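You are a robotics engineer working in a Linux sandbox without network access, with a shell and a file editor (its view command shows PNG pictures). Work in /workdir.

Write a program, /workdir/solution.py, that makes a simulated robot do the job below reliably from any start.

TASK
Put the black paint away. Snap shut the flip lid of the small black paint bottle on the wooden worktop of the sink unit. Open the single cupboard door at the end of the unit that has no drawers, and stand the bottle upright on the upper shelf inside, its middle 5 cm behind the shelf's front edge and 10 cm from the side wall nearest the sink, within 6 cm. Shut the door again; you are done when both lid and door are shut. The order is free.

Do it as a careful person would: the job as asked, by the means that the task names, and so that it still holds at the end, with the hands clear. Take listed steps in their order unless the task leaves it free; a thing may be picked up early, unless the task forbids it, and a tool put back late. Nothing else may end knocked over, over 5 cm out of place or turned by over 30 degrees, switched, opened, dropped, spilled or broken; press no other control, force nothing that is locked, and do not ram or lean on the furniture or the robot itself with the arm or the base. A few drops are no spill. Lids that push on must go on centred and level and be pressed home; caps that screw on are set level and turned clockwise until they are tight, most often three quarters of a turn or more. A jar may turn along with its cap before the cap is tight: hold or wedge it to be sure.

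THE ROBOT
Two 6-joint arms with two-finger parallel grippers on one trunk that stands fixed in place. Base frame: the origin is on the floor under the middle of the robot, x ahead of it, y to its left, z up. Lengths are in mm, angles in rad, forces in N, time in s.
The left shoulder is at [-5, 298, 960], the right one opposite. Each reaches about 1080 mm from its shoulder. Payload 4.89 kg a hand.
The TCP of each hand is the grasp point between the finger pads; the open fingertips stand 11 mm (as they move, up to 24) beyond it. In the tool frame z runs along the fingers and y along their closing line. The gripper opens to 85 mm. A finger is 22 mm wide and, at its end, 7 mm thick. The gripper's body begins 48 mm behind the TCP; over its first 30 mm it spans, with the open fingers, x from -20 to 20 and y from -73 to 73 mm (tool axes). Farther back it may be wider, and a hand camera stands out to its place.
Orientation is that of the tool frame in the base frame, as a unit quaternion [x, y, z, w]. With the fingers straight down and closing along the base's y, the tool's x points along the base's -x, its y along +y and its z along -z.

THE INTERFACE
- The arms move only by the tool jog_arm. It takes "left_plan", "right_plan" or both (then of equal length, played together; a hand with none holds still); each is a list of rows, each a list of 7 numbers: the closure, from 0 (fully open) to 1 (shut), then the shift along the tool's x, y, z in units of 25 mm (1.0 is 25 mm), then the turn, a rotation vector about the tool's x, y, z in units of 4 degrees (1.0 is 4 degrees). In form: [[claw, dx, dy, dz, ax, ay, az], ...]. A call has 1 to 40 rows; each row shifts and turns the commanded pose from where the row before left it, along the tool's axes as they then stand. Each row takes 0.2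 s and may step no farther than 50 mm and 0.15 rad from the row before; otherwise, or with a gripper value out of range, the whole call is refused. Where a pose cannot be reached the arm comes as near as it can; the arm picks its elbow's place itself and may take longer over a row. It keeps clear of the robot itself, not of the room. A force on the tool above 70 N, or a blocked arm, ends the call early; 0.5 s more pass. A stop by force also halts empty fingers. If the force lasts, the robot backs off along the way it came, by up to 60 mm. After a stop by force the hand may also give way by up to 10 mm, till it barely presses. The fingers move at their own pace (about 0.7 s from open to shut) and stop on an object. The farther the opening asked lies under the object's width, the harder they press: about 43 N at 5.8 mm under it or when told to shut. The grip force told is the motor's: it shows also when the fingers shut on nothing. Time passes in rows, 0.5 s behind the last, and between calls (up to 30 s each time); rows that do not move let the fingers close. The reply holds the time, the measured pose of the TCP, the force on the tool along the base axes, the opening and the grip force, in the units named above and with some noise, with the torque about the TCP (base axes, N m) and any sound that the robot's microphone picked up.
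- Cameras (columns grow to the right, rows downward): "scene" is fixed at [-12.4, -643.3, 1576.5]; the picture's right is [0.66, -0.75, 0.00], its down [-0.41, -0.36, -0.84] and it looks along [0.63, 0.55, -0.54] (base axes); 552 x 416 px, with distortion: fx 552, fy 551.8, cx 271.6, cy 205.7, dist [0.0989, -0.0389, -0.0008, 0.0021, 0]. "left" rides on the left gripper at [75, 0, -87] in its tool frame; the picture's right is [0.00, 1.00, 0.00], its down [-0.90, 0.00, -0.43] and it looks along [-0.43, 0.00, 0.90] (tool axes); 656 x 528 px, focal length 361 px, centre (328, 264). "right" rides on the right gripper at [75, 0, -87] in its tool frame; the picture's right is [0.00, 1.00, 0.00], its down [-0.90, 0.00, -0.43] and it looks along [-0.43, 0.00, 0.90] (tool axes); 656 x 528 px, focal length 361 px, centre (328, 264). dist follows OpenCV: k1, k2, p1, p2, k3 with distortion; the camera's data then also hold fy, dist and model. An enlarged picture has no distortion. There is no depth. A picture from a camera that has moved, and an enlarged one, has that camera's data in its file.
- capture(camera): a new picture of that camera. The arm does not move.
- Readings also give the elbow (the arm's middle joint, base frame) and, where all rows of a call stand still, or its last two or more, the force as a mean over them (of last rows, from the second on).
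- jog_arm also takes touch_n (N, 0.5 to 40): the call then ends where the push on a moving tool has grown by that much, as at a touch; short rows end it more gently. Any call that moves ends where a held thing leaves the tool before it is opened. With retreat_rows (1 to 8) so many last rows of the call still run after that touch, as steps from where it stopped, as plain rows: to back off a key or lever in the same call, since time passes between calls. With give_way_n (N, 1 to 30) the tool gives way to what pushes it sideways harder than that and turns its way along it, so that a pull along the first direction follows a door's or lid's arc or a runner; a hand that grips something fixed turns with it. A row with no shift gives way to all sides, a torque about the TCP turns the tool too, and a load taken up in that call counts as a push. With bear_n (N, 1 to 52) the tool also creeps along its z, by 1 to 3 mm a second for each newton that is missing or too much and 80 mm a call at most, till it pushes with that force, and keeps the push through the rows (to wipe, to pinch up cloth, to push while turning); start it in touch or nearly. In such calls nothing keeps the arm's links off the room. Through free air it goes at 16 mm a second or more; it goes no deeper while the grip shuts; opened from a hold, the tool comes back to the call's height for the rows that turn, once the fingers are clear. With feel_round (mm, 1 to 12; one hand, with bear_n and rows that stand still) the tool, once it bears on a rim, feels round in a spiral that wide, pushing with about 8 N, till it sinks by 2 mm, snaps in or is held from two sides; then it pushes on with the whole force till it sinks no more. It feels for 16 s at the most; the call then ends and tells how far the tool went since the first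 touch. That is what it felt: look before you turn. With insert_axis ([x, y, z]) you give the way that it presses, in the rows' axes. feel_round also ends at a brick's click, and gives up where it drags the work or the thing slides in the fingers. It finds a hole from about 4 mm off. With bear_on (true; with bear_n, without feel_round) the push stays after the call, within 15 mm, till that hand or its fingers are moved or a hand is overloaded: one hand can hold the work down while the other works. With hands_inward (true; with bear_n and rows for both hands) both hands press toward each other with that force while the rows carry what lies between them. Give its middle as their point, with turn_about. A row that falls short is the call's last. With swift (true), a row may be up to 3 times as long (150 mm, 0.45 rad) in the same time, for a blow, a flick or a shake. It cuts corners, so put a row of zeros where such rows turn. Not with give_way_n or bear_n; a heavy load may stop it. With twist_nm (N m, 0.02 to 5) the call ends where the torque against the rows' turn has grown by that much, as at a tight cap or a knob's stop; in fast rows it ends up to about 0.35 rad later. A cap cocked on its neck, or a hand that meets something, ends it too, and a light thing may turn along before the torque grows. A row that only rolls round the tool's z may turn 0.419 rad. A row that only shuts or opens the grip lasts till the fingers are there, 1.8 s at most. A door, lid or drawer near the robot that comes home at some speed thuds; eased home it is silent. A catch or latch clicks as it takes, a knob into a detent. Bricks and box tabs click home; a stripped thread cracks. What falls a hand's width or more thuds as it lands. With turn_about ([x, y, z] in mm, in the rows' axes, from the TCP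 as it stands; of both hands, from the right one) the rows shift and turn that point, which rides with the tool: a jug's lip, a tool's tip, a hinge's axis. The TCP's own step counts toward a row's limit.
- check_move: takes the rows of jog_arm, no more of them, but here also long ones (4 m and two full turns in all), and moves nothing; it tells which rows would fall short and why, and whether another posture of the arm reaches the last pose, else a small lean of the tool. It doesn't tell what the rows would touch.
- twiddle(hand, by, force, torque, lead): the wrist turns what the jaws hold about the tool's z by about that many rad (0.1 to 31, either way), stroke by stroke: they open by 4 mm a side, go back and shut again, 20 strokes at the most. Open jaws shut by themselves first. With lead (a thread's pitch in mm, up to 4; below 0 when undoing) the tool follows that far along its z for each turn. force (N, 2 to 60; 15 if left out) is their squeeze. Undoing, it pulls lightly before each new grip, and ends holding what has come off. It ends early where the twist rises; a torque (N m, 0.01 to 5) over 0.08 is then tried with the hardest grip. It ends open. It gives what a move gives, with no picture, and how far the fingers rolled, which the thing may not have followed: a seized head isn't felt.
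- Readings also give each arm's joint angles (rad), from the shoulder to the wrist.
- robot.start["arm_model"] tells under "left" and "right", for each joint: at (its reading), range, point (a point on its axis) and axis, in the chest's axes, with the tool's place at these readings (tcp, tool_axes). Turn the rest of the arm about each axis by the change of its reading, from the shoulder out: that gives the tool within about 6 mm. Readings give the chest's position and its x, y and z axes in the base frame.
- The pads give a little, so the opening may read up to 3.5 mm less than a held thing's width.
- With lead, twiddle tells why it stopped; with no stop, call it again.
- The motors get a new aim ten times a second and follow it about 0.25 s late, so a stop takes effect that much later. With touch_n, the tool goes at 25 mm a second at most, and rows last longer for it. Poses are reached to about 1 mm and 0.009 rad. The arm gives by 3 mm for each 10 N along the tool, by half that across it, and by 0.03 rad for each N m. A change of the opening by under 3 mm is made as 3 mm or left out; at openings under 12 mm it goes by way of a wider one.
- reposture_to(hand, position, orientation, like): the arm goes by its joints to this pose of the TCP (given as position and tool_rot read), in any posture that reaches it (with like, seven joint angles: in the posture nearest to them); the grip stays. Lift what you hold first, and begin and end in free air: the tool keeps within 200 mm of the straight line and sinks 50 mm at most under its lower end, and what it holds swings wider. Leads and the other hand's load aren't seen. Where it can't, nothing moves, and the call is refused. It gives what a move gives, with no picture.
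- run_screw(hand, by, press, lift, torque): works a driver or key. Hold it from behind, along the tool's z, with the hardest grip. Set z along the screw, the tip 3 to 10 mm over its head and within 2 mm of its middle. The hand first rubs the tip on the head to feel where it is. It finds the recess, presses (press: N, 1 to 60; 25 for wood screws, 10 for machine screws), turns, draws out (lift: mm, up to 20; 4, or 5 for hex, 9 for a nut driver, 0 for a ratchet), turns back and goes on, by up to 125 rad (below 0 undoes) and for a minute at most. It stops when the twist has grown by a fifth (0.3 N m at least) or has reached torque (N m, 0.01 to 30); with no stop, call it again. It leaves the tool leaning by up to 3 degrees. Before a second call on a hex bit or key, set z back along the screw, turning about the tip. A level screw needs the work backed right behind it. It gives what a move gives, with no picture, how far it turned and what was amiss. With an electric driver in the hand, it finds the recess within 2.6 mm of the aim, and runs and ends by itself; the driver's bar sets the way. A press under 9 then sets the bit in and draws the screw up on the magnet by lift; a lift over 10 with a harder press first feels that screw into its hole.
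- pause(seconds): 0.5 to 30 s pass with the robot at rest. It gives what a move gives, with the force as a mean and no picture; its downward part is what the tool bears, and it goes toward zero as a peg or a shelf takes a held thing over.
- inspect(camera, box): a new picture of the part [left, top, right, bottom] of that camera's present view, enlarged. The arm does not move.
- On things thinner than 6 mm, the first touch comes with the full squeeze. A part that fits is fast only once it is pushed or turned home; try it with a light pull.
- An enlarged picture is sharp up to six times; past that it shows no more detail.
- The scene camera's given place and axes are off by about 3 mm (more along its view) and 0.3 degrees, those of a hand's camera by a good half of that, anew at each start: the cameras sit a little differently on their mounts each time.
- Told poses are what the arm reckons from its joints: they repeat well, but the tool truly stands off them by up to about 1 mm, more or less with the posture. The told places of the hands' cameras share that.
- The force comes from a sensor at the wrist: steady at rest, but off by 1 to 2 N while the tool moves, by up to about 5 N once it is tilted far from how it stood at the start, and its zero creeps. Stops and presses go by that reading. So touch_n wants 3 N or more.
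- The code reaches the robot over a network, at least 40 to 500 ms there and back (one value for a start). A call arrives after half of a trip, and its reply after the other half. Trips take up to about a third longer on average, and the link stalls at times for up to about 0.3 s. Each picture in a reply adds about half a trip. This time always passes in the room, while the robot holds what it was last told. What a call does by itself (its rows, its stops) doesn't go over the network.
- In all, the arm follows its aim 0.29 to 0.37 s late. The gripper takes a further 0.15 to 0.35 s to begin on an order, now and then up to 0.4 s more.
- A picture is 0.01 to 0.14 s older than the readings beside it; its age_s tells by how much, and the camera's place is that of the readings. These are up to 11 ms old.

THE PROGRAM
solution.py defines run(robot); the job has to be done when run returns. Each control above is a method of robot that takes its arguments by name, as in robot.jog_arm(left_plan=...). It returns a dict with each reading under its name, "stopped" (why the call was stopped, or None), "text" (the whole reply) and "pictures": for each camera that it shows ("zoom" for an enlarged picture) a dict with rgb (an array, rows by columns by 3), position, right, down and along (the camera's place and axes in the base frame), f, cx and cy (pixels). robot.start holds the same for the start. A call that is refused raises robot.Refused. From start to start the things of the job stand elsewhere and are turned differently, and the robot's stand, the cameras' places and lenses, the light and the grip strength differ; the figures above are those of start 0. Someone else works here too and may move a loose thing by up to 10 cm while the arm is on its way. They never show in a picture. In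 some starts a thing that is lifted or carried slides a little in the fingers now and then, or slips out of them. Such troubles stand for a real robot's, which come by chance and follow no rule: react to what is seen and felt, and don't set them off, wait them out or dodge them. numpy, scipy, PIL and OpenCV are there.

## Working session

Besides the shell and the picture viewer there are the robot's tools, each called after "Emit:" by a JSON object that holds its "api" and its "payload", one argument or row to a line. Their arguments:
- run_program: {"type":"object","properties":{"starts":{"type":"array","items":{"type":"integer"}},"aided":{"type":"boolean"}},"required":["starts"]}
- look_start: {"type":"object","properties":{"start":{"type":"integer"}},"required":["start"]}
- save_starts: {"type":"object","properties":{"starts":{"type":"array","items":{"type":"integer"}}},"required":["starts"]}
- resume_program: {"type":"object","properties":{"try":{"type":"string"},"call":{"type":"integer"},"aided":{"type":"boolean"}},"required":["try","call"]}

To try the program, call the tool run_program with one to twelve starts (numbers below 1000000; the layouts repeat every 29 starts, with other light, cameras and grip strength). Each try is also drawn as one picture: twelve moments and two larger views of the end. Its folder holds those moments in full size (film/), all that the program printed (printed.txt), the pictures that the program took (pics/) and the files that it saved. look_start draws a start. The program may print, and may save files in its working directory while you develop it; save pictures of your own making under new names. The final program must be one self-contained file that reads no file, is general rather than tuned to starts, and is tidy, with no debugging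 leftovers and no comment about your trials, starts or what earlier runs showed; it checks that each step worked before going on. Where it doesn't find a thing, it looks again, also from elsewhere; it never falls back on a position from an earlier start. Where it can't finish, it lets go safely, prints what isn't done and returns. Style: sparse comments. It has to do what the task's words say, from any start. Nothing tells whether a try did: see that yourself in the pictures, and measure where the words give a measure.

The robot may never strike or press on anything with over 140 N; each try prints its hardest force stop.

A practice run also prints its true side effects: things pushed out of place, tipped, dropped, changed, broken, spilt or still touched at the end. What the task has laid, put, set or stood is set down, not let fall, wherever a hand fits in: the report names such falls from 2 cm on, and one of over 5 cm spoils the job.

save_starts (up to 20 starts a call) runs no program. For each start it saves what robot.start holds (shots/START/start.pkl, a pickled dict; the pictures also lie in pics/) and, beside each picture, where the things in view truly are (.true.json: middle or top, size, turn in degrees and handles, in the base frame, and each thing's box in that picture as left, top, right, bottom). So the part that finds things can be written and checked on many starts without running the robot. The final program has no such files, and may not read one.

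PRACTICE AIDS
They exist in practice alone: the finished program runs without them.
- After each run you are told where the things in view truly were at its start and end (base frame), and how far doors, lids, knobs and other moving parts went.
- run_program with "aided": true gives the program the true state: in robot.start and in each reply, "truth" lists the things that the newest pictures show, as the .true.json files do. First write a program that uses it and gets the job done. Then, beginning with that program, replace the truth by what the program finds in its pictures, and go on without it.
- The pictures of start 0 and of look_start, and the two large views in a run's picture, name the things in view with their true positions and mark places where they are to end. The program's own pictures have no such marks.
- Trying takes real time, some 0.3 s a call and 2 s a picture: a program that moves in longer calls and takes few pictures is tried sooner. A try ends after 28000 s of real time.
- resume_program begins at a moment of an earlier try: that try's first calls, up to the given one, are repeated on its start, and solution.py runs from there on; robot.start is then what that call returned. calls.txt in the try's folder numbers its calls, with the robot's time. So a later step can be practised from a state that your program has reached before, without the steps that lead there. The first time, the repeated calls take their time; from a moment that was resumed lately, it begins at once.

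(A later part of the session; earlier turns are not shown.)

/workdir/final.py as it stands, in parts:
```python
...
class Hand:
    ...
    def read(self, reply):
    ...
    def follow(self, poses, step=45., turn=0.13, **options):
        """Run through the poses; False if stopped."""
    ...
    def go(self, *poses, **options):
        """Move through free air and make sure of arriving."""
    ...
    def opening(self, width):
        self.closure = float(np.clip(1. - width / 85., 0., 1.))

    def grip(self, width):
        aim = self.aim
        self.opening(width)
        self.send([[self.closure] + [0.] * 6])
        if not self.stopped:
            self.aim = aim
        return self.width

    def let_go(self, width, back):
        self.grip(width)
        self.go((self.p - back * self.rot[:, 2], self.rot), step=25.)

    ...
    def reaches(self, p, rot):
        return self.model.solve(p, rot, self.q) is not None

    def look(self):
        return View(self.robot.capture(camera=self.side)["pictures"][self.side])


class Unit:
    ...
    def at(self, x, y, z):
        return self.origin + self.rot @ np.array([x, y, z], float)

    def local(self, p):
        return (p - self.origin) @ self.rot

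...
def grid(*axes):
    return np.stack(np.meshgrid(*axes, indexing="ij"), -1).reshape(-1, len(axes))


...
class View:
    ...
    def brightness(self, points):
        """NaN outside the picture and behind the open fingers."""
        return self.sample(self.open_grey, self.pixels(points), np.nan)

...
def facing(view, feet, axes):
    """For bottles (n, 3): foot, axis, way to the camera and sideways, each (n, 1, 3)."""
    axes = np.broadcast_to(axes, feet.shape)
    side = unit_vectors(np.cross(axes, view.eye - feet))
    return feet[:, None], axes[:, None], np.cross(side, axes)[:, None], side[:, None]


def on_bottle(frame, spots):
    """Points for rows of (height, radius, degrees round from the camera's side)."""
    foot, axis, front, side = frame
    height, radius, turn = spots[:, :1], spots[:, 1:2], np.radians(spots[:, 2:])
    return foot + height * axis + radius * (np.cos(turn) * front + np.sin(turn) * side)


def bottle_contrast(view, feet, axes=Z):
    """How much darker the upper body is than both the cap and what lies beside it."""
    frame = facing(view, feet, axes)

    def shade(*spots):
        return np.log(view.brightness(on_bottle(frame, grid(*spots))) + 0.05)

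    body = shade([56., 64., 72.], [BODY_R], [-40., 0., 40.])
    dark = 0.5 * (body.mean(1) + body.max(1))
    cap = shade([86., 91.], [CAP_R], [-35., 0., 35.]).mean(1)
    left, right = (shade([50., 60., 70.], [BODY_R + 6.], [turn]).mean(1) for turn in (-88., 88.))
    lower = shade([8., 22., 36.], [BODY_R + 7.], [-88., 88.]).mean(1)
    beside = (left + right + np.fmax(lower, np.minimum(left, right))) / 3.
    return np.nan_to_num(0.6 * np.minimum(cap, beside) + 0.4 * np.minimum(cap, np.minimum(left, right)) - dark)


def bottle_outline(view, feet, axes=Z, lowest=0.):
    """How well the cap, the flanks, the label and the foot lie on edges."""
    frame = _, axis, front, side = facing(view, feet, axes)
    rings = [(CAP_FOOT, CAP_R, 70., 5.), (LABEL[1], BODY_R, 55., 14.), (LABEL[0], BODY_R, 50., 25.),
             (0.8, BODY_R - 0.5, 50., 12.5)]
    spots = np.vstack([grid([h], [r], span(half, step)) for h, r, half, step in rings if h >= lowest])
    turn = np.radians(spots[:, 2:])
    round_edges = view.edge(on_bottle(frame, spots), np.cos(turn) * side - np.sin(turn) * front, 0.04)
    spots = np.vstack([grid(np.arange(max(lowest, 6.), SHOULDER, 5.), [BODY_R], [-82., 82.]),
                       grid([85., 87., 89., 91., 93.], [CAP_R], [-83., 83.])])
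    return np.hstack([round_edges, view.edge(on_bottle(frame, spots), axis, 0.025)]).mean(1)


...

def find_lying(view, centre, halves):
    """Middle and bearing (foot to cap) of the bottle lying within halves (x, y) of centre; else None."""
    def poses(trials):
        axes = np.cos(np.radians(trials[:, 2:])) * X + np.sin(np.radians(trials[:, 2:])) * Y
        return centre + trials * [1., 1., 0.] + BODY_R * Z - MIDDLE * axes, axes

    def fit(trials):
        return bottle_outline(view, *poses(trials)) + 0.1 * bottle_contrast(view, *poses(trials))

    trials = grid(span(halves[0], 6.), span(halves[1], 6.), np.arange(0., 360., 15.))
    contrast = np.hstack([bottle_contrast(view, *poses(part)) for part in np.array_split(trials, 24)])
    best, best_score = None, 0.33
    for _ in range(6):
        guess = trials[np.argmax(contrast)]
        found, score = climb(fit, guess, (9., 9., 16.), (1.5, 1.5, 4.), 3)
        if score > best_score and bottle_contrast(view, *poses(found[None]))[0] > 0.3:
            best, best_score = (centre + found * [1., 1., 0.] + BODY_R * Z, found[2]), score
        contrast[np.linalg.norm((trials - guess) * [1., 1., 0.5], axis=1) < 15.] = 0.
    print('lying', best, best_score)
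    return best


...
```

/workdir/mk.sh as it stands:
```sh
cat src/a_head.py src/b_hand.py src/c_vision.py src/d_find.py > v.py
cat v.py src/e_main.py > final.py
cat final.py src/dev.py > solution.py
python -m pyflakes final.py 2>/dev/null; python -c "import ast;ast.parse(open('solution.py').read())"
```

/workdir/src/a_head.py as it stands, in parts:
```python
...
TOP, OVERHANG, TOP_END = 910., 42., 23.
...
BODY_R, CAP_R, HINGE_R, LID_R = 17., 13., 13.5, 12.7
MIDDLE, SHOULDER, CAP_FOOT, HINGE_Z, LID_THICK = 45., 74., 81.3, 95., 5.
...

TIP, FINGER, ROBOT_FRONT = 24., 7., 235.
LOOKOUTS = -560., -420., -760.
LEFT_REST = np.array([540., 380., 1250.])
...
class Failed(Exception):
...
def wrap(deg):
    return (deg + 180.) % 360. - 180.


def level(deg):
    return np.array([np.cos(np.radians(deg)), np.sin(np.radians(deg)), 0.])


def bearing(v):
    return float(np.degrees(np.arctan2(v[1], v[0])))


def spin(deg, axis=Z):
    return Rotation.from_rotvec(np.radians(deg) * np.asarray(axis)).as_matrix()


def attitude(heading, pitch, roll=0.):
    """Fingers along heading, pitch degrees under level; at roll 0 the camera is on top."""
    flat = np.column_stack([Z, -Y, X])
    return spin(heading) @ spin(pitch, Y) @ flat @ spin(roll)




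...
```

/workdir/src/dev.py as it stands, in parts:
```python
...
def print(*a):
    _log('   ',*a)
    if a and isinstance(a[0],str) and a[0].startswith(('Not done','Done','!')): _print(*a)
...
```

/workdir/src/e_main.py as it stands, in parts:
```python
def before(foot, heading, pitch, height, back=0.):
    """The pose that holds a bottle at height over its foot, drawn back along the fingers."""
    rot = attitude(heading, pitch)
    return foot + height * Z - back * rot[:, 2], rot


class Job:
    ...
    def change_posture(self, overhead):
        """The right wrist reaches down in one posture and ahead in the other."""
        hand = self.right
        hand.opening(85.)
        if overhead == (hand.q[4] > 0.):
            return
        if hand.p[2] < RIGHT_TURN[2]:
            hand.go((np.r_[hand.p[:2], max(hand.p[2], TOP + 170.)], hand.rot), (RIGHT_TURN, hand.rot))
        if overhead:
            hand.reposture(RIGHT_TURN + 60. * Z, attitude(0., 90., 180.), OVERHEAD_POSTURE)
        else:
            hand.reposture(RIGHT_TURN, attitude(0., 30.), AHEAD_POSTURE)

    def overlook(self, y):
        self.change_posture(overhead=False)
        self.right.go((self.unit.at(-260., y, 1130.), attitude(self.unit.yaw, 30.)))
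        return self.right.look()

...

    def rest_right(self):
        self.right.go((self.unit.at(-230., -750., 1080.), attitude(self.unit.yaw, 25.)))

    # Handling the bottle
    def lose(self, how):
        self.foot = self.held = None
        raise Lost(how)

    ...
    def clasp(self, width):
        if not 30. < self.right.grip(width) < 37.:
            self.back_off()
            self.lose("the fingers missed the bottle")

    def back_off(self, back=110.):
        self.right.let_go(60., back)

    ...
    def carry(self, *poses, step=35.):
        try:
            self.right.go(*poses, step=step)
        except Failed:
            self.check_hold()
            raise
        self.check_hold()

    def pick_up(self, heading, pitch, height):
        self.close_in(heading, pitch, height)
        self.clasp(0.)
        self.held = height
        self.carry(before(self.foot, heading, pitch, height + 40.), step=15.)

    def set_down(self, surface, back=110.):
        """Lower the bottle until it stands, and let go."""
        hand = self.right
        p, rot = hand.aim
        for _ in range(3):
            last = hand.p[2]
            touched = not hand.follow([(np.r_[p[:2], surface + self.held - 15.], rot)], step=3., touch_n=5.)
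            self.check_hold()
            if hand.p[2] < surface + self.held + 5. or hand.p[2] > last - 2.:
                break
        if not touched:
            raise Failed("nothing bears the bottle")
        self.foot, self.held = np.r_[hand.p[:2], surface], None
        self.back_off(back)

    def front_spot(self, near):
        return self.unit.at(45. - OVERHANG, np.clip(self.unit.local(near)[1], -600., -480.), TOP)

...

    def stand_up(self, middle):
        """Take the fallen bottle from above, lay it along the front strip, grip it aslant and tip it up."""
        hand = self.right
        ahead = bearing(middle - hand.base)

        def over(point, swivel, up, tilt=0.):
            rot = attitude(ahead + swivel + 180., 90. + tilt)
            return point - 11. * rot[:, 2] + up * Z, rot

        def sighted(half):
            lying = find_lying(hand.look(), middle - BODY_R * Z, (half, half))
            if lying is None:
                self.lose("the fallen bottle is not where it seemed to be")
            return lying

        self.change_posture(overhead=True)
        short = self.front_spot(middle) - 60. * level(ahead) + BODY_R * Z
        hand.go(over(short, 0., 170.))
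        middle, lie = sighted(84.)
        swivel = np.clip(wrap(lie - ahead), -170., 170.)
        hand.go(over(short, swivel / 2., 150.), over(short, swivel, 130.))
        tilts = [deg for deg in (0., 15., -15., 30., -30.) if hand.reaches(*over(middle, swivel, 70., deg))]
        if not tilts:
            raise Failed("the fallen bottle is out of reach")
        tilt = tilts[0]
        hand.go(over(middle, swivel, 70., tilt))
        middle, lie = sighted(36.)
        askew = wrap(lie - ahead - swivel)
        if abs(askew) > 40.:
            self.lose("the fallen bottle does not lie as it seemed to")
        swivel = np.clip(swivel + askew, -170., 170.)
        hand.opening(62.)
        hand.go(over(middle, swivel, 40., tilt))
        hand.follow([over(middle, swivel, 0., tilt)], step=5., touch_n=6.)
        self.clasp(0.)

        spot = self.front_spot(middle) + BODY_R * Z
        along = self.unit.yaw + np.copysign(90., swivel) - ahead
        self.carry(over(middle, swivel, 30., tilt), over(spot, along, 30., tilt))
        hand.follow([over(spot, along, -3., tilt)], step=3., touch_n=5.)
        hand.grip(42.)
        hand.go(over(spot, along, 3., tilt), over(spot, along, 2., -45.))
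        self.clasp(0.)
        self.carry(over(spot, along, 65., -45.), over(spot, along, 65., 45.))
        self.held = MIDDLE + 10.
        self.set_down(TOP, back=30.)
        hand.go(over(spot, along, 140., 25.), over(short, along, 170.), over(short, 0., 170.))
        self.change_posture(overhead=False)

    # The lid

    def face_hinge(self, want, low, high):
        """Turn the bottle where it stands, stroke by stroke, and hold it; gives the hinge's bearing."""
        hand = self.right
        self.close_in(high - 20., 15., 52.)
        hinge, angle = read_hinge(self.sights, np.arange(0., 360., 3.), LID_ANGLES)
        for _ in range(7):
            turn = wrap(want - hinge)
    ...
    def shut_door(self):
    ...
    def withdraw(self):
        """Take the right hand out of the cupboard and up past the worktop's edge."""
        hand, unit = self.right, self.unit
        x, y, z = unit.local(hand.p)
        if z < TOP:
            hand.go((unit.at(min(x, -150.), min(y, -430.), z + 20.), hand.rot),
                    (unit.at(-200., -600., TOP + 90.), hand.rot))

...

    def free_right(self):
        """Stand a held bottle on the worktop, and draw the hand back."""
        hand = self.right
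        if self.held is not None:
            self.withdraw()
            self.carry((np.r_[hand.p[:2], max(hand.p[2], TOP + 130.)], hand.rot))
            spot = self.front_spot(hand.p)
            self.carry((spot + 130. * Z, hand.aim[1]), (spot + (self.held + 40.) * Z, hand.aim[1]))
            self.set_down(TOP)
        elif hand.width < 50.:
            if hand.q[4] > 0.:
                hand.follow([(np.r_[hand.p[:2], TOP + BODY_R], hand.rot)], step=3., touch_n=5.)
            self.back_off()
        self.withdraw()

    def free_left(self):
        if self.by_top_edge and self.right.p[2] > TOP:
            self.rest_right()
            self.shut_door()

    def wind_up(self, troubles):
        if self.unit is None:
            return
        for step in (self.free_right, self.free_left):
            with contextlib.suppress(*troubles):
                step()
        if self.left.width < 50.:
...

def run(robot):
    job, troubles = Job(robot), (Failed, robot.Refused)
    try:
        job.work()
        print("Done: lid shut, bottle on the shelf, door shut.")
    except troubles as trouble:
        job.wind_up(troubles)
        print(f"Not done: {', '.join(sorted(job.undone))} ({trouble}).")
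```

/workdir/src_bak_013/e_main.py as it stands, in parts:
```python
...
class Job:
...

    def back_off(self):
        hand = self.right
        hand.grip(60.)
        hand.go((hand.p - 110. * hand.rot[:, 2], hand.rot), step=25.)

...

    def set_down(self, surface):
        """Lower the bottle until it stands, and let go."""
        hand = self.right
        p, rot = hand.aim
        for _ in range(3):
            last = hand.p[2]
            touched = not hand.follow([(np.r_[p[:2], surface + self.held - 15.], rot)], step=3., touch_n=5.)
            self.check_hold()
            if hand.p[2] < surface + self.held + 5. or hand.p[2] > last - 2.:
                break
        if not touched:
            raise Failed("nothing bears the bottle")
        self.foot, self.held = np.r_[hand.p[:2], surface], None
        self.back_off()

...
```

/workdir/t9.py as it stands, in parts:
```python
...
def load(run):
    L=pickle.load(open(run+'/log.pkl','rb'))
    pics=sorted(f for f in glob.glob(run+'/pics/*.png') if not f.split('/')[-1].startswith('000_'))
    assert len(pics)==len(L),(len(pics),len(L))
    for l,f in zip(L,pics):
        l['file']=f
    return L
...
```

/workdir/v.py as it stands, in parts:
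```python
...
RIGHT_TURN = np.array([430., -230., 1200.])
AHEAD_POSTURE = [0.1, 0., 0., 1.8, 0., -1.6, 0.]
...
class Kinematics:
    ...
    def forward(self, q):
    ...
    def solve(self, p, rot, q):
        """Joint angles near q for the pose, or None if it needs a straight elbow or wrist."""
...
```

```bash
cd /workdir && python - <<'EOF'
p='src/e_main.py'; s=open(p).read()
a=s.index("    def stand_up(self"); b=s.index("    # The lid")
s=s[:a]+'''    def stand_up(self, middle):
        """Take the fallen bottle from above, its cap toward the camera, and set it down from the side."""
        hand = self.right
        ahead = bearing(middle - hand.base)

        def above(heading, tilt, back):
            rot = attitude(heading, 90. + tilt)
            return middle - (SHALLOW + back) * rot[:, 2], rot

        self.change_posture(overhead=True)
        aloft = above(ahead + 180., 20., 180.)
        hand.go(aloft)
        lying = find_lying(hand.look(), middle - BODY_R * Z, (72., 72.))
        if lying is None:
            self.lose("the fallen bottle is not where it seemed to be")
        untwisted = bearing(hand.rot[:, 0]) + np.degrees(hand.q[5])
        middle, twist = lying[0], np.clip(wrap(lying[1] - untwisted), -170., 170.)
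        heading, halfway = untwisted + twist, above(untwisted + twist / 2., 0., 120.)
        for tilt in (0., -10., 15., 30.):
            if hand.reaches(*above(heading, tilt, 60.)):
                break
        else:
            raise Failed("the fallen bottle is out of reach")
        hand.opening(62.)
        hand.go(halfway, above(heading, tilt, 60.))
        hand.follow([above(heading, tilt, 0.)], step=5., touch_n=6.)
        self.clasp(0.)
        self.held = MIDDLE
        self.carry(above(heading, tilt, 60.), halfway, aloft)
        self.change_posture(overhead=False)
        spot = self.front_spot(middle)
        self.carry(before(spot, ahead, tilt, MIDDLE + 60., SHALLOW))
        self.set_down(TOP)
        self.foot = spot

'''+s[b:]
s=s.replace('''        hand = self.right
        hand.opening(85.)
        if overhead == (hand.q[4] > 0.):''','''        hand = self.right
        if overhead == (hand.q[4] > 0.):''')
s=s.replace('''    def overlook(self, y):
        self.change_posture''','''    def overlook(self, y):
        self.right.opening(85.)
        self.change_posture''')
s=s.replace('''    def back_off(self, back=110.):
        self.right.let_go(60., back)''','''    def back_off(self):
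        self.right.let_go(60., 110.)''')
s=s.replace("def set_down(self, surface, back=110.):","def set_down(self, surface):").replace("self.back_off(back)","self.back_off()")
s=s.replace('''    def rest_right(self):
''','''    def rest_right(self):
        self.change_posture(overhead=False)
''')
a=s.index("    def free_right(self"); b=s.index("def run(robot)")
s=s[:a]+'''    def free_right(self):
        """Put down on the worktop what the hand still holds, and draw it back."""
        hand = self.right
        if self.held is not None:
            self.withdraw()
            spot = self.front_spot(hand.p)
            self.carry((np.r_[hand.p[:2], TOP + 130.], hand.rot), (spot + 130. * Z, hand.rot))
            hand.follow([(spot + 25. * Z, hand.rot)], step=4., touch_n=5.)
        if hand.width < 50.:
            self.back_off()
        self.withdraw()
        self.rest_right()

    def wind_up(self, troubles):
        if self.unit is None:
            return
        with contextlib.suppress(*troubles):
            self.free_right()
            if self.by_top_edge:
                self.shut_door()
        with contextlib.suppress(*troubles):
            if self.left.width < 50.:
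                self.left.let_go(55., 70.)


'''+s[b:]
open(p,'w').write(s)

p='src/a_head.py'; s=open(p).read()
s=s.replace("TIP, FINGER, ROBOT_FRONT = 24., 7., 235.","TIP, FINGER, ROBOT_FRONT = 24., 7., 235.\nSHALLOW = 11.  # a lying bottle is gripped this far short of its axis, to keep the tips off the worktop")
open(p,'w').write(s)

p='src/c_vision.py'; s=open(p).read()
a=s.index("def bottle_contrast("); b=s.index("def bottle_outline(")
s=s[:a]+'''def shade(view, frame, *spots):
    return np.log(view.brightness(on_bottle(frame, grid(*spots))) + 0.05)


def standing_contrast(view, feet):
    """How much darker the upper body is than both the cap and what lies beside it."""
    frame = facing(view, feet, Z)
    body = shade(view, frame, [56., 64., 72.], [BODY_R], [-40., 0., 40.])
    dark = 0.5 * (body.mean(1) + body.max(1))
    cap = shade(view, frame, [86., 91.], [CAP_R], [-35., 0., 35.]).mean(1)
    left, right = (shade(view, frame, [50., 60., 70.], [BODY_R + 6.], [turn]).mean(1) for turn in (-88., 88.))
    lower = shade(view, frame, [8., 22., 36.], [BODY_R + 7.], [-88., 88.]).mean(1)
    beside = (left + right + np.fmax(lower, np.minimum(left, right))) / 3.
    return np.nan_to_num(0.6 * np.minimum(cap, beside) + 0.4 * np.minimum(cap, np.minimum(left, right)) - dark)


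def lying_contrast(view, feet, axes):
    """The like for a lying bottle, which has both ends of its body in view and a gleam along it."""
    frame = facing(view, feet, axes)
    ends = [np.median(shade(view, frame, heights, [BODY_R], [-50., -25., 25., 50.]), 1)
            for heights in ([6., 14.], [57., 64., 71.])]
    cap = shade(view, frame, [86., 93.], [CAP_R], [-35., 0., 35.]).mean(1)
    beside = [shade(view, frame, [10., 35., 60., 70.], [BODY_R + 7.], [turn]).mean(1) for turn in (-88., 88.)]
    return np.nan_to_num(0.5 * (np.min([cap, *beside], 0) + cap) - np.max(ends, 0))


'''+s[b:]
open(p,'w').write(s)

p='src/d_find.py'; s=open(p).read()
a=s.index("def find_lying(")
s=s[:a].replace("bottle_contrast","standing_contrast")+s[a:].replace("bottle_contrast","lying_contrast")
s=s.replace("best, best_score = None, 0.33","best, best_score = None, 0.38")
open(p,'w').write(s)
EOF
cat > src/scenB.py <<'EOF'

_open=Job.open_door
def _s(self):
    _open(self)
    rng=np.random.default_rng(int(abs(self.right.robot.start['pictures']['scene']['position'][0])*1000)+SEED)
    hand=self.right; old=self.foot.copy()
    h=bearing(old-hand.base)
    self.pick_up(h,22.,45.)
    d=rng.uniform(-180,180); back=abs(d)>100
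    m=self.unit.at(75 if back else 15,-440 if back else rng.uniform(-530,-470),TOP)
    print('! stage topple at',self.unit.local(m).round(),round(d))
    R=spin(34,np.cross(Z,level(d)))@attitude(h,22)
    hand.follow([before(m,h,22.,100.),(m+(85 if back else 64)*Z,R)])
    hand.grip(85); hand.follow([(hand.p+90*Z-40*level(h),R)])
    self.foot=self.held=None
Job.open_door=_s
SEED=0
EOF
sh mk.sh; cat final.py src/dev.py src/scenB.py > solution.py
```

```text
(no output)
```

Emit:
{"api": "run_program", "payload": {
  "starts": [2,3,5,11,15,16,0,12]
}}

```text
start 2: the program ran to its end; ended at 172 s after 96 calls; force stops 0; side effects: none; picture: runs/015_start2/film.png
truly, at the start (base frame, mm): black paint flip lid middle [782.0, -166.0, 1016.0], turned to 110.0 degrees (shut 0.0, open 165.0); wash-up unit cupboard door middle [777.0, 108.0, 510.0], turned to 0.0 degrees (shut 0.0, open 94.0); black paint bottle middle [798.0, -151.0, 956.0], turned 132.0 degrees; black paint bottle's cap middle [798.0, -151.0, 999.0], turned 132.0 degrees
truly, at the end (base frame, mm): wash-up unit cupboard door middle [777.0, 107.0, 510.0], turned to 0.0 degrees (shut 0.0, open 94.0)
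truly, parts that move: black paint flip lid turns from 0 (shut) to 165 (open) degrees: 110 at the start, -0 to 110 on the way, -0 at the end; wash-up unit cupboard door turns from 0 (shut) to 94 (open) degrees: 0 at the start, 0 to 80.1 on the way, 0 at the end; left wash-up unit sink cupboard door turns from 0 (shut) to 94 (open) degrees: 0 at the start, 0 to 0 on the way, 0 at the end
! stage topple at [  15. -505.  910.] -48
Done: lid shut, bottle on the shelf, door shut.

start 3: the program ran to its end; ended at 137 s after 69 calls; force stops 0; side effects: black bottle tipped; picture: runs/015_start3/film.png
truly, at the start (base frame, mm): black paint flip lid middle [748.0, -165.0, 1016.0], turned to 110.0 degrees (shut 0.0, open 165.0); wash-up unit cupboard door middle [777.0, 208.0, 510.0], turned to 0.0 degrees (shut 0.0, open 94.0); black paint bottle middle [770.0, -165.0, 956.0], turned 90.0 degrees; black paint bottle's cap middle [770.0, -165.0, 999.0], turned 90.0 degrees
truly, at the end (base frame, mm): black paint flip lid middle [781.0, -13.0, 926.0], turned to 0.0 degrees (shut 0.0, open 165.0); wash-up unit cupboard door middle [523.0, 404.0, 510.0], turned to 79.5 degrees (shut 0.0, open 94.0); black paint bottle middle [829.0, 8.0, 927.0], turned 116.0 degrees; black paint bottle's cap middle [789.0, -9.0, 926.0], turned 116.0 degrees; used two-inch brush middle [947.0, -85.0, 915.0], turned 5.0 degrees; rag middle [939.0, 251.0, 913.0], its own corners [[1116.0, 93.0, 914.0], [1095.0, 416.0, 913.0], [773.0, 402.0, 914.0], [793.0, 79.0, 913.0]], 100% lying open; sponge middle [1210.0, -20.0, 926.0]; lid middle [887.0, 187.0, 692.0], turned -94.0 degrees; plant sprayer middle [1230.0, 170.0, 1022.0], turned 150.0 degrees
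truly, parts that move: black paint flip lid turns from 0 (shut) to 165 (open) degrees: 110 at the start, -0 to 110 on the way, 0 at the end; wash-up unit cupboard door turns from 0 (shut) to 94 (open) degrees: 0 at the start, 0 to 79.6 on the way, 79.5 at the end; left wash-up unit sink cupboard door turns from 0 (shut) to 94 (open) degrees: 0 at the start, 0 to 0 on the way, 0 at the end; plant sprayer trigger turns from 0 (shut) to 20 (open) degrees: -0 at the start, -0 to -0 on the way, -0 at the end
! stage topple at [  75. -440.  910.] -155
Not done: shelving the bottle, shutting the door (the right hand does not get to [814.  -1. 996.]).

start 5: the program ran to its end; ended at 158 s after 88 calls; force stops 0; side effects: black bottle tipped; picture: runs/015_start5/film.png
truly, at the start (base frame, mm): black paint flip lid middle [719.0, -72.0, 1016.0], turned to 110.0 degrees (shut 0.0, open 165.0); wash-up unit cupboard door middle [727.0, 158.0, 510.0], turned to 0.0 degrees (shut 0.0, open 94.0); black paint bottle middle [737.0, -61.0, 956.0], turned 121.0 degrees; black paint bottle's cap middle [737.0, -61.0, 999.0], turned 121.0 degrees
truly, at the end (base frame, mm): black paint flip lid middle [812.0, -18.0, 926.0], turned to -0.0 degrees (shut 0.0, open 165.0); wash-up unit cupboard door middle [727.0, 157.0, 510.0], turned to 0.0 degrees (shut 0.0, open 94.0); black paint bottle middle [763.0, -36.0, 927.0], turned 113.0 degrees
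truly, parts that move: black paint flip lid turns from 0 (shut) to 165 (open) degrees: 110 at the start, -0 to 110 on the way, -0 at the end; wash-up unit cupboard door turns from 0 (shut) to 94 (open) degrees: 0 at the start, 0 to 75 on the way, 0 at the end; left wash-up unit sink cupboard door turns from 0 (shut) to 94 (open) degrees: 0 at the start, 0 to 0 on the way, 0 at the end
! stage topple at [  15. -474.  910.] -9
Not done: shelving the bottle (the fallen bottle is out of reach).

start 11: the program ran to its end; ended at 190 s after 112 calls; force stops 0; side effects: none; picture: runs/015_start11/film.png
truly, at the start (base frame, mm): black paint flip lid middle [866.0, -175.0, 1016.0], turned to 110.0 degrees (shut 0.0, open 165.0); wash-up unit cupboard door middle [877.0, 108.0, 510.0], turned to 0.0 degrees (shut 0.0, open 94.0); black paint bottle middle [886.0, -182.0, 956.0], turned 71.0 degrees
truly, at the end (base frame, mm): wash-up unit cupboard door middle [877.0, 108.0, 510.0], turned to -0.0 degrees (shut 0.0, open 94.0)
truly, parts that move: black paint flip lid turns from 0 (shut) to 165 (open) degrees: 110 at the start, -0 to 110 on the way, -0 at the end; wash-up unit cupboard door turns from 0 (shut) to 94 (open) degrees: 0 at the start, 0 to 80.4 on the way, -0 at the end; left wash-up unit sink cupboard door turns from 0 (shut) to 94 (open) degrees: 0 at the start, 0 to 0 on the way, 0 at the end
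! stage topple at [  75. -440.  910.] -103
Done: lid shut, bottle on the shelf, door shut.

start 15: the program ran to its end; ended at 211 s after 104 calls; force stops 0; side effects: black bottle tipped; picture: runs/015_start15/film.png
truly, at the start (base frame, mm): black paint flip lid middle [818.0, -74.0, 1016.0], turned to 110.0 degrees (shut 0.0, open 165.0); wash-up unit cupboard door middle [777.0, 158.0, 510.0], turned to 0.0 degrees (shut 0.0, open 94.0); black paint bottle middle [799.0, -64.0, 956.0], turned -117.0 degrees; black paint bottle's cap middle [799.0, -64.0, 999.0], turned -117.0 degrees
truly, at the end (base frame, mm): black paint flip lid middle [724.0, -212.0, 926.0], turned to -0.0 degrees (shut 0.0, open 165.0); wash-up unit cupboard door middle [777.0, 158.0, 510.0], turned to -0.0 degrees (shut 0.0, open 94.0); black paint bottle middle [770.0, -190.0, 927.0], turned -63.0 degrees; black paint bottle's cap middle [732.0, -208.0, 926.0], turned -63.0 degrees
truly, parts that move: black paint flip lid turns from 0 (shut) to 165 (open) degrees: 110 at the start, -0 to 110 on the way, -0 at the end; wash-up unit cupboard door turns from 0 (shut) to 94 (open) degrees: 0 at the start, 0 to 80 on the way, -0 at the end; left wash-up unit sink cupboard door turns from 0 (shut) to 94 (open) degrees: 0 at the start, 0 to 0 on the way, 0 at the end
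! stage topple at [  15. -495.  910.] 46
Not done: shelving the bottle (it found no way there; nothing moved).

start 16: the program ran to its end; ended at 202 s after 109 calls; force stops 0; side effects: none; picture: runs/015_start16/film.png
truly, at the start (base frame, mm): black paint flip lid middle [717.0, -245.0, 1016.0], turned to 110.0 degrees (shut 0.0, open 165.0); wash-up unit cupboard door middle [727.0, 58.0, 510.0], turned to 0.0 degrees (shut 0.0, open 94.0); black paint bottle middle [702.0, -260.0, 956.0], turned -45.0 degrees; black paint bottle's cap middle [702.0, -260.0, 999.0], turned -45.0 degrees
truly, at the end (base frame, mm): wash-up unit cupboard door middle [727.0, 58.0, 510.0], turned to 0.0 degrees (shut 0.0, open 94.0)
truly, parts that move: black paint flip lid turns from 0 (shut) to 165 (open) degrees: 110 at the start, -0 to 110 on the way, -0 at the end; wash-up unit cupboard door turns from 0 (shut) to 94 (open) degrees: 0 at the start, 0 to 76.1 on the way, 0 at the end; left wash-up unit sink cupboard door turns from 0 (shut) to 94 (open) degrees: 0 at the start, 0 to 0 on the way, 0 at the end
! stage topple at [  75. -440.  910.] 105
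Done: lid shut, bottle on the shelf, door shut.

start 0: the program ran to its end; ended at 215 s after 100 calls; force stops 0; side effects: none; picture: runs/015_start0/film.png
truly, at the start (base frame, mm): black paint flip lid middle [698.0, -223.0, 1016.0], turned to 110.0 degrees (shut 0.0, open 165.0); wash-up unit cupboard door middle [727.0, 158.0, 510.0], turned to 0.0 degrees (shut 0.0, open 94.0); black paint bottle middle [720.0, -223.0, 956.0], turned 90.0 degrees; black paint bottle's cap middle [720.0, -223.0, 999.0], turned 90.0 degrees
truly, at the end (base frame, mm): wash-up unit cupboard door middle [727.0, 158.0, 510.0], turned to 0.0 degrees (shut 0.0, open 94.0)
truly, parts that move: black paint flip lid turns from 0 (shut) to 165 (open) degrees: 110 at the start, -0 to 110 on the way, -0 at the end; wash-up unit cupboard door turns from 0 (shut) to 94 (open) degrees: 0 at the start, 0 to 74.9 on the way, 0 at the end; left wash-up unit sink cupboard door turns from 0 (shut) to 94 (open) degrees: 0 at the start, 0 to 0 on the way, 0 at the end
! stage topple at [  15. -507.  910.] -60
Done: lid shut, bottle on the shelf, door shut.

start 12: the program ran to its end; ended at 180 s after 110 calls; force stops 0; side effects: none; picture: runs/015_start12/film.png
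truly, at the start (base frame, mm): black paint flip lid middle [726.0, -184.0, 1016.0], turned to 110.0 degrees (shut 0.0, open 165.0); wash-up unit cupboard door middle [727.0, 58.0, 510.0], turned to 0.0 degrees (shut 0.0, open 94.0); black paint bottle middle [748.0, -184.0, 956.0], turned 91.0 degrees; black paint bottle's cap middle [748.0, -184.0, 999.0], turned 91.0 degrees
truly, at the end (base frame, mm): black paint flip lid middle [767.0, -136.0, 1008.0], turned to -0.0 degrees (shut 0.0, open 165.0); wash-up unit cupboard door middle [727.0, 58.0, 510.0], turned to 0.0 degrees (shut 0.0, open 94.0); black paint bottle middle [780.0, -138.0, 958.0], turned 22.0 degrees; black paint bottle's cap middle [769.0, -136.0, 1000.0], turned 22.0 degrees
truly, parts that move: black paint flip lid turns from 0 (shut) to 165 (open) degrees: 110 at the start, -0 to 110 on the way, -0 at the end; wash-up unit cupboard door turns from 0 (shut) to 94 (open) degrees: 0 at the start, 0 to 76.1 on the way, 0 at the end; left wash-up unit sink cupboard door turns from 0 (shut) to 94 (open) degrees: 0 at the start, 0 to 0 on the way, 0 at the end
! stage topple at [  75. -440.  910.] 139
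! the bottle is no longer where it was
! the bottle is no longer where it was
! the bottle is no longer where it was
! the bottle is no longer where it was
! the bottle is no longer where it was
Not done: shelving the bottle (the bottle keeps getting away).
```

```bash
cd /workdir && for s in 2 3 5 15 12; do echo == $s; awk '/stage topple/{f=1} f' runs/015_start$s/log.txt | cut -c1-230 | head -32; done; for s in 11 16 0; do grep -c stand_up runs/015_start$s/log.txt; done
```

```text
== 2
    ! stage topple at [  15. -505.  910.] -48
#54 _s work r 97.7 [782.5, -147.2, 973.9] F [-1.0, -0.8, -1.0] w 31.7 31.3 
#55 grip _s r 99.7 [782.5, -147.2, 973.8] F [-1.3, -0.6, 0.1] w 85.1 0.1 
#56 _s work r 101.1 [744.2, -160.9, 1063.5] F [-0.6, -0.9, -0.5] w 84.8 0.0 
#57 overlook find_bottle r 103.3 [507.4, -61.7, 1129.4] F [-0.3, -0.3, -0.5] w 84.8 0.1 
#58 pic12 right overlook find_bottle 
    found [ 765.9 -124.2  910. ]
#59 close_in pick_up r 105.3 [653.1, -143.4, 1003.9] F [-0.9, -0.7, -0.4] w 84.8 0.1 
#60 pic13 right close_in pick_up 
    seen [ 765.8 -124.9  910. ]
#61 close_in pick_up r 106.8 [702.5, -136.2, 960.3] F [-1.8, -0.6, -0.9] w 84.8 0.1 
#62 pic14 right close_in pick_up 
    seen [ 764.2 -125.2  910. ]
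#63 close_in pick_up r 108.4 [764.2, -125.0, 951.9] F [-1.8, -0.6, -0.8] w 84.8 0.0 
#64 grip clasp r 110.0 [764.2, -125.1, 951.8] F [-2.0, -0.4, -0.9] w 32.6 30.6 
#65 carry pick_up r 111.3 [763.9, -125.0, 991.1] F [-1.3, -0.4, -1.9] w 32.6 30.8 
#66 carry shelve r 115.1 [648.4, -65.2, 622.6] F [-1.5, -0.8, -1.4] w 32.6 30.5 
#67 carry shelve r 116.1 [649.8, -64.0, 620.6] F [-1.4, -0.6, -1.2] w 32.6 30.7 
#68 pic15 right shelve persist 
    hold [42.  -3.   6.  -0.4] 1.01
#69 carry shelve r 119.5 [859.5, -20.9, 597.0] F [-1.5, -0.3, -1.1] w 31.7 31.4 
#70 pic16 right shelve persist 
    hold [44.5  1.5  3.8 -1.1] 0.74
#71 carry shelve r 121.2 [859.5, -21.0, 584.2] F [-1.3, -0.6, -1.3] w 31.7 30.6 
#72 set_down shelve r 123.9 [860.8, -20.4, 561.8] F [-1.1, -0.3, 0.0] w 31.7 30.9 stopped in row 11 (right hand): the force on the tool changed by as much as 
#73 grip check_hold r 124.9 [859.9, -20.9, 561.7] F [-1.4, -0.3, -1.1] w 31.7 30.9 
#74 grip let_go r 126.4 [859.8, -20.9, 561.7] F [-1.3, -0.4, -0.7] w 59.5 0.1 
#75 let_go back_off r 128.2 [751.3, -43.6, 567.4] F [-0.9, -0.8, -0.5] w 59.5 0.0 
#76 check_shelf shelve r 129.6 [751.2, -43.6, 567.5] F [-1.1, -0.8, -0.7] w 85.1 0.1 
#77 pic17 right check_shelf shelve 
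    shelf [856.5 -20.5 520. ] [859.7 -20.7 520. ]
#78 withdraw shelve r 133.3 [566.6, -242.5, 999.2] F [-1.1, -0.5, -1.1] w 85.1 0.1 
== 3
    ! stage topple at [  75. -440.  910.] -155
#55 _s work r 109.1 [844.1, 16.5, 995.5] F [3.3, -2.8, -0.7] w 32.4 30.1 
#56 grip _s r 111.0 [844.3, 16.1, 995.1] F [3.1, -2.5, 0.1] w 85.2 0.0 
#57 _s work r 112.5 [806.3, 1.8, 1084.5] F [3.3, -2.7, -0.2] w 85.2 0.1 
#58 overlook find_bottle r 114.7 [509.4, 35.0, 1130.3] F [1.5, -2.8, -1.6] w 85.2 0.0 
#59 pic12 right overlook find_bottle 
    lying (array([831.9,   8.5, 927. ]), np.float64(203.0)) 0.7250469326972961
#60 change_posture stand_up r 118.5 [428.1, -229.4, 1199.7] F [0.8, -1.7, -1.5] w 85.2 0.1 
#61 change_posture stand_up r 119.6 [430.2, -230.2, 1200.2] F [0.8, -2.0, -1.9] w 85.2 0.1 
#62 reposture change_posture r 124.4 [430.0, -230.3, 1260.1] F [0.0, 0.6, 0.0] w 85.2 0.2 
#63 stand_up find_bottle r 128.1 [775.2, -24.7, 1106.7] F [0.3, -0.6, -1.0] w 85.2 0.0 
#64 stand_up find_bottle r 129.2 [775.6, -23.8, 1105.7] F [0.2, -0.3, -0.6] w 85.2 0.0 
#65 pic13 right stand_up find_bottle 
    lying (array([831.2,   6.6, 927. ]), np.float64(204.0)) 0.7637653350830078
#66 stand_up find_bottle r 131.6 [819.7, 0.3, 1066.4] F [-0.2, 0.1, -0.1] w 61.9 0.1 right hand out of reach, approached as far as the arm can: row 3 (row 3: jo 
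#67 change_posture rest_right r 133.6 [818.0, 0.9, 1072.4] F [0.0, -0.3, -0.1] w 61.9 0.0 right hand out of reach, approached as far as the arm can: row 1 (row 1: jo 
#68 grip let_go l 135.7 [473.2, 394.1, 859.2] F [0.0, 0.1, -0.4] w 54.8 0.0 
#69 let_go wind_up l 137.2 [474.8, 393.4, 929.8] F [0.0, 0.1, -0.1] w 54.8 0.0 
    Not done: shelving the bottle, shutting the door (the right hand does not get to [814.  -1. 996.]).
== 5
    ! stage topple at [  15. -474.  910.] -9
#57 _s work r 95.0 [733.1, -68.0, 974.2] F [0.7, -1.1, -1.3] w 32.3 43.8 
#58 grip _s r 96.7 [733.1, -68.1, 974.4] F [0.3, -1.3, -0.8] w 85.1 0.1 
#59 _s work r 98.0 [697.5, -86.9, 1064.7] F [0.9, -0.4, -1.5] w 85.1 0.1 
#60 overlook find_bottle r 99.9 [457.5, -14.2, 1128.9] F [0.4, -1.9, -0.7] w 85.1 0.0 
#61 pic12 right overlook find_bottle 
    lying (array([759.6, -38.6, 927. ]), np.float64(21.0)) 0.5358315706253052
#62 change_posture stand_up r 103.1 [429.9, -228.8, 1200.2] F [0.7, -1.8, -0.9] w 85.1 0.1 
#63 reposture change_posture r 107.8 [429.5, -230.1, 1260.0] F [0.3, 0.0, 0.2] w 85.1 0.1 
#64 stand_up find_bottle r 110.1 [703.8, -70.2, 1106.7] F [0.3, -0.8, -0.1] w 85.1 0.0 
#65 stand_up find_bottle r 111.0 [702.7, -71.0, 1107.0] F [0.9, -0.5, -0.3] w 85.1 0.0 
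#66 pic13 right stand_up find_bottle 
    lying (array([763.8, -36.3, 927. ]), np.float64(21.0)) 0.660453736782074
#67 change_posture rest_right r 114.0 [428.8, -228.3, 1199.7] F [0.2, -0.3, -0.5] w 85.1 0.0 
#68 change_posture rest_right r 114.9 [429.9, -229.9, 1201.5] F [0.2, -0.1, -0.5] w 85.1 0.1 
#69 reposture change_posture r 119.4 [430.2, -230.2, 1199.9] F [0.6, -1.9, -0.6] w 85.1 0.1 
#70 rest_right free_right r 120.9 [486.8, -343.8, 1079.8] F [0.8, -1.1, -1.2] w 85.1 0.1 
#71 swing shut_door l 124.6 [549.9, 158.1, 858.9] F [0.5, 3.1, 0.3] w 17.9 17.4 
    door 35.78741568603647
#72 grip let_go l 126.3 [549.8, 157.8, 859.0] F [0.4, -0.1, -0.1] w 85.1 0.1 
#73 let_go leave_top_edge l 127.8 [549.0, 156.8, 949.5] F [0.5, 0.0, -0.1] w 85.1 0.1 
#74 look_down_on_door leave_top_edge l 128.7 [548.9, 158.0, 949.4] F [0.0, -0.3, -0.2] w 85.1 0.1 
#75 pic14 left look_down_on_door leave_top_edge 
    doorseen 35.60000000000002 0.35894734
#76 down_to_handle shut_door l 132.1 [392.6, 142.8, 977.6] F [-0.4, 0.1, 0.6] w 55.2 0.1 
#77 take shut_door l 134.0 [399.8, 62.7, 751.3] F [-2.6, 1.0, 0.9] w 55.2 0.1 
#78 take shut_door l 135.9 [415.0, 53.0, 727.9] F [-2.1, 1.4, 0.5] w 55.2 0.0 
#79 grip take l 137.6 [415.3, 53.4, 727.9] F [-0.7, 3.4, 0.7] w 11.5 44.1 
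#80 swing shut_door l 143.1 [678.6, -56.1, 727.6] F [-3.8, 6.8, 0.3] w 11.5 43.7 heard: click 
    door 0.17859100058871036
#81 shut_door wind_up l 144.4 [678.7, -56.1, 727.6] F [-3.1, 4.0, 0.2] w 11.5 43.3 stopped in row 4 (left hand): the force on the tool changed by as much as w 
    gap 1.229026318425504 True
== 15
    ! stage topple at [  15. -495.  910.] 46
#64 _s work r 116.2 [783.5, -86.8, 974.5] F [-0.5, -2.0, -1.1] w 32.5 36.3 
#65 grip _s r 118.0 [783.6, -86.6, 974.7] F [-0.4, -1.9, -0.5] w 85.2 0.0 
#66 _s work r 119.3 [747.5, -103.4, 1064.7] F [-0.3, -1.9, -0.3] w 85.2 0.1 
#67 overlook find_bottle r 121.5 [508.3, -12.4, 1130.5] F [-1.0, -2.4, -0.7] w 85.2 0.2 
#68 pic13 right overlook find_bottle 
    lying (array([810.5, -69.4, 927. ]), np.float64(47.0)) 0.5271775722503662
#69 change_posture stand_up r 124.9 [429.6, -229.8, 1200.1] F [-0.8, -2.8, -0.8] w 85.2 0.0  cpu1.0
#70 reposture change_posture r 129.7 [430.2, -229.9, 1259.9] F [-0.2, 0.1, 0.5] w 85.2 0.0 
#71 stand_up find_bottle r 132.2 [749.8, -96.3, 1106.2] F [-0.1, -1.2, 0.1] w 85.2 0.0 
#72 stand_up find_bottle r 133.2 [752.4, -97.9, 1105.9] F [-0.2, -1.1, 0.1] w 85.2 0.0 
#73 pic14 right stand_up find_bottle 
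    lying (array([804.9, -69.8, 927. ]), np.float64(48.0)) 0.6485294699668884
#74 stand_up find_bottle r 138.9 [804.5, -69.7, 998.5] F [0.1, 0.0, 0.6] w 62.4 0.1 
#75 stand_up find_bottle r 142.3 [804.5, -69.6, 937.2] F [0.0, -0.3, 1.0] w 62.4 0.0 
#76 grip clasp r 143.9 [804.4, -69.6, 937.6] F [-0.7, -0.2, 1.8] w 32.8 36.5 
#77 carry stand_up r 149.5 [750.8, -97.6, 1106.2] F [-0.6, -1.2, -0.8] w 32.8 36.2 
#78 change_posture stand_up r 152.1 [431.0, -230.3, 1200.2] F [0.0, -0.5, -0.6] w 32.8 36.1 
#79 carry free_right r 156.0 [771.4, -191.5, 1040.6] F [-0.1, -0.8, -1.2] w 32.8 35.9 
#80 free_right wind_up r 161.6 [771.1, -191.3, 951.9] F [-0.2, -1.4, -0.3] w 32.8 36.1 stopped in row 25 (right hand): the force on the tool changed by as much as 
#81 grip let_go r 162.9 [771.1, -191.3, 952.0] F [0.0, -1.0, 0.1] w 60.0 0.0 
#82 let_go back_off r 164.7 [736.2, -207.9, 1054.5] F [-0.2, -0.8, -0.3] w 60.0 0.1 
#83 change_posture rest_right r 167.4 [429.8, -229.6, 1199.6] F [-0.1, -1.0, -0.2] w 60.0 0.0 
#84 reposture change_posture r 172.0 [430.1, -229.9, 1199.9] F [-0.9, -2.4, -1.0] w 60.0 0.1 
#85 rest_right free_right r 173.7 [537.6, -342.2, 1080.8] F [-1.9, -2.7, -1.0] w 60.0 0.1 
#86 swing shut_door l 177.7 [600.3, 160.5, 859.2] F [-1.8, 0.4, -0.1] w 18.0 21.4 
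    door 35.952833251374955
#87 grip let_go l 179.5 [601.4, 159.9, 859.1] F [-0.1, -0.1, -0.7] w 85.2 0.0 
#88 let_go leave_top_edge l 181.1 [602.0, 160.4, 949.2] F [0.5, 0.4, -0.7] w 85.2 0.0 
#89 look_down_on_door leave_top_edge l 182.0 [599.6, 159.9, 949.1] F [0.4, -0.1, -0.9] w 85.2 0.0 
#90 pic15 left look_down_on_door leave_top_edge 
    doorseen 35.60000000000002 0.40258136
== 12
    ! stage topple at [  75. -440.  910.] 139
#56 _s work r 100.7 [793.8, -128.2, 994.8] F [0.8, -4.5, -0.8] w 32.8 39.0 
#57 grip _s r 102.6 [794.3, -128.3, 994.4] F [1.0, -4.3, -0.3] w 85.3 0.0 
#58 _s work r 104.2 [756.6, -141.4, 1083.9] F [1.6, -4.8, -0.1] w 85.3 0.1 
#59 overlook find_bottle r 106.3 [457.8, -111.4, 1130.8] F [1.0, -3.3, 0.0] w 85.3 0.1 
#60 overlook find_bottle r 107.2 [458.3, -108.9, 1129.6] F [0.7, -3.9, 0.7] w 85.3 0.0 
#61 pic12 right overlook find_bottle 
    found [ 790.  -137.4  910. ]
#62 close_in pick_up r 109.3 [699.6, -172.4, 1046.2] F [0.3, -3.9, 0.3] w 85.3 0.0 
#63 close_in pick_up r 110.2 [700.8, -172.2, 1047.2] F [0.6, -3.4, 0.1] w 85.3 0.2 
#64 pic13 right close_in pick_up 
    seen None
#65 close_in pick_up r 111.3 [700.7, -172.3, 1048.3] F [1.0, -3.7, 0.9] w 85.3 0.1 
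    ! the bottle is no longer where it was
#66 overlook find_bottle r 113.8 [457.8, -448.9, 1128.2] F [1.5, -3.3, 0.6] w 85.3 0.0 
#67 overlook find_bottle r 114.7 [457.1, -449.3, 1130.2] F [0.9, -3.8, 0.0] w 85.3 0.0 
#68 pic14 right overlook find_bottle 
    found [ 776.  -136.5  910. ]
#69 close_in pick_up r 117.6 [686.8, -171.5, 1047.6] F [0.5, -3.5, -0.2] w 85.3 0.1 
#70 pic15 right close_in pick_up 
    seen None
#71 close_in pick_up r 118.7 [686.8, -171.6, 1047.4] F [0.6, -4.1, -0.1] w 85.3 0.1 
    ! the bottle is no longer where it was
#72 overlook find_bottle r 120.6 [457.2, -250.0, 1128.4] F [1.2, -3.2, 0.4] w 85.3 0.0 
#73 overlook find_bottle r 121.5 [458.3, -249.0, 1130.1] F [1.4, -3.8, 1.0] w 85.3 0.0 
#74 pic16 right overlook find_bottle 
    found [ 769.4 -136.   910. ]
#75 close_in pick_up r 124.5 [679.4, -171.9, 1048.2] F [0.6, -3.4, 0.0] w 85.3 0.0 
#76 pic17 right close_in pick_up 
    seen None
#77 close_in pick_up r 125.6 [679.5, -171.9, 1047.2] F [0.5, -3.6, 0.4] w 85.3 0.0 
    ! the bottle is no longer where it was
0
0
0
```

```bash
cd /workdir && cat > t11.py <<'EOF'
import pickle,numpy as np
from v import *
np.set_printoptions(precision=2,suppress=True,linewidth=200)
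s=pickle.load(open('/workdir/shots/0/start.pkl','rb'))
K=Kinematics(s['arm_model']['right'],np.array(s['chest position']))
for r in ('015_start3','015_start5','015_start15'):
    L=pickle.load(open(f'runs/{r}/log.pkl','rb'))
    l=[l for l in L if l['fn'][0]=='stand_up'][0]
    print(r,l['last']['right_joint angles'],l['last']['right_position'],l['last']['right_elbow'])
    q=np.array(l['last']['right_joint angles'])[K.JOINTS]
    print(K.forward(q)[2])
    m={'015_start3':([831.2,6.6,927.],204),'015_start5':([763.8,-36.3,927.],21),'015_start15':([804.9,-69.8,927.],48)}[r]
    rot0=Rotation.from_quat(l['last']['right_tool_rot']).as_matrix()
    un=bearing(rot0[:,0])+np.degrees(q[5]); tw=np.clip(wrap(m[1]-un),-170,170); print(un,tw)
    for tilt in (0,-10,15,30):
        rot=attitude(un+tw,90+tilt); print(tilt,K.solve(np.array(m[0])-71*rot[:,2],rot,q))
EOF
python t11.py; grep -n "ex=\[" src/dev.py
```

```text
015_start3 [0.323, 0.593, 0.0, 1.011, 1.944, 1.513, -0.173] [775.6, -23.8, 1105.7] [283.0, -338.2, 1312.0]
[[  60.1  -419.9   960.1 ]
 [  16.25 -289.08  960.1 ]
 [ 283.1  -337.83 1312.45]
 [ 654.59 -213.51 1299.42]
 [ 614.28  -93.02 1299.43]
 [ 733.43  -47.06 1238.72]]
-160.9664002384719 4.96640023847192
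0 None
-10 None
15 [ 0.35  0.8   0.91  1.97  1.55 -0.07]
30 [ 0.34  0.67  1.29  2.48  1.53 -0.07]
015_start5 [0.288, 0.365, 0.0, 1.351, 2.061, 1.496, -0.201] [702.7, -71.0, 1107.0] [203.1, -370.0, 1356.8]
[[  60.1  -419.9   960.1 ]
 [  20.86 -287.63  960.1 ]
 [ 203.58 -370.06 1357.03]
 [ 575.45 -259.93 1300.3 ]
 [ 539.37 -138.1  1300.31]
 [ 659.84  -94.64 1240.34]]
-162.70833331600207 -170.0
0 None
-10 None
15 None
30 None
015_start15 [0.236, 0.445, 0.0, 1.241, 2.033, 1.497, -0.188] [752.4, -97.9, 1105.9] [235.9, -370.0, 1343.9]
[[  60.1  -419.9   960.1 ]
 [  27.79 -285.77  960.1 ]
 [ 236.35 -370.28 1343.63]
 [ 614.92 -279.26 1298.56]
 [ 585.23 -155.73 1298.57]
 [ 707.93 -118.66 1238.85]]
-165.69924717415324 -146.30075282584676
0 [0.28 0.85 0.72 1.57 1.57 2.58]
-10 [0.24 0.71 1.03 1.88 1.47 2.55]
15 None
30 None
31:                ex=[l[:75] for l in r['text'].split('\n') if not l.startswith(('left_','right_','chest','clock')) and 'joints allow' not in l]
```

```bash
cd /workdir && sed -i 's/l\[:75\]/l[:130]/' src/dev.py && cat v.py > solution.py && cat >> solution.py <<'EOF'
def run(robot):
    np.set_printoptions(precision=2,suppress=True,linewidth=200)
    s=robot.start
    print(s['right_position'],s['right_joint angles'],s['right_gripper_width'])
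    def rp(p,rot,like):
        try:
            k=dict(like=like) if like else {}
            r=robot.reposture_to(hand='right',position=[float(v) for v in p],orientation=Rotation.from_matrix(rot).as_quat().tolist(),**k)
            print('ok',p,r['right_joint angles'],r['right_gripper_width'],r['clock']); return True
        except robot.Refused as e:
            print('refused',p,like,e)
    for p,rot,like in [(RIGHT_TURN,attitude(0,30),AHEAD_POSTURE),(RIGHT_TURN+[60,0,0],attitude(0,30),AHEAD_POSTURE),(RIGHT_TURN+[100,-60,0],attitude(0,30),AHEAD_POSTURE),(RIGHT_TURN+[100,-60,0],attitude(20,10),AHEAD_POSTURE),(RIGHT_TURN+[0,0,80],attitude(0,30),AHEAD_POSTURE),(RIGHT_TURN,attitude(0,30),None)]:
        if rp(p,rot,like): break
EOF
```

```text
(no output)
```

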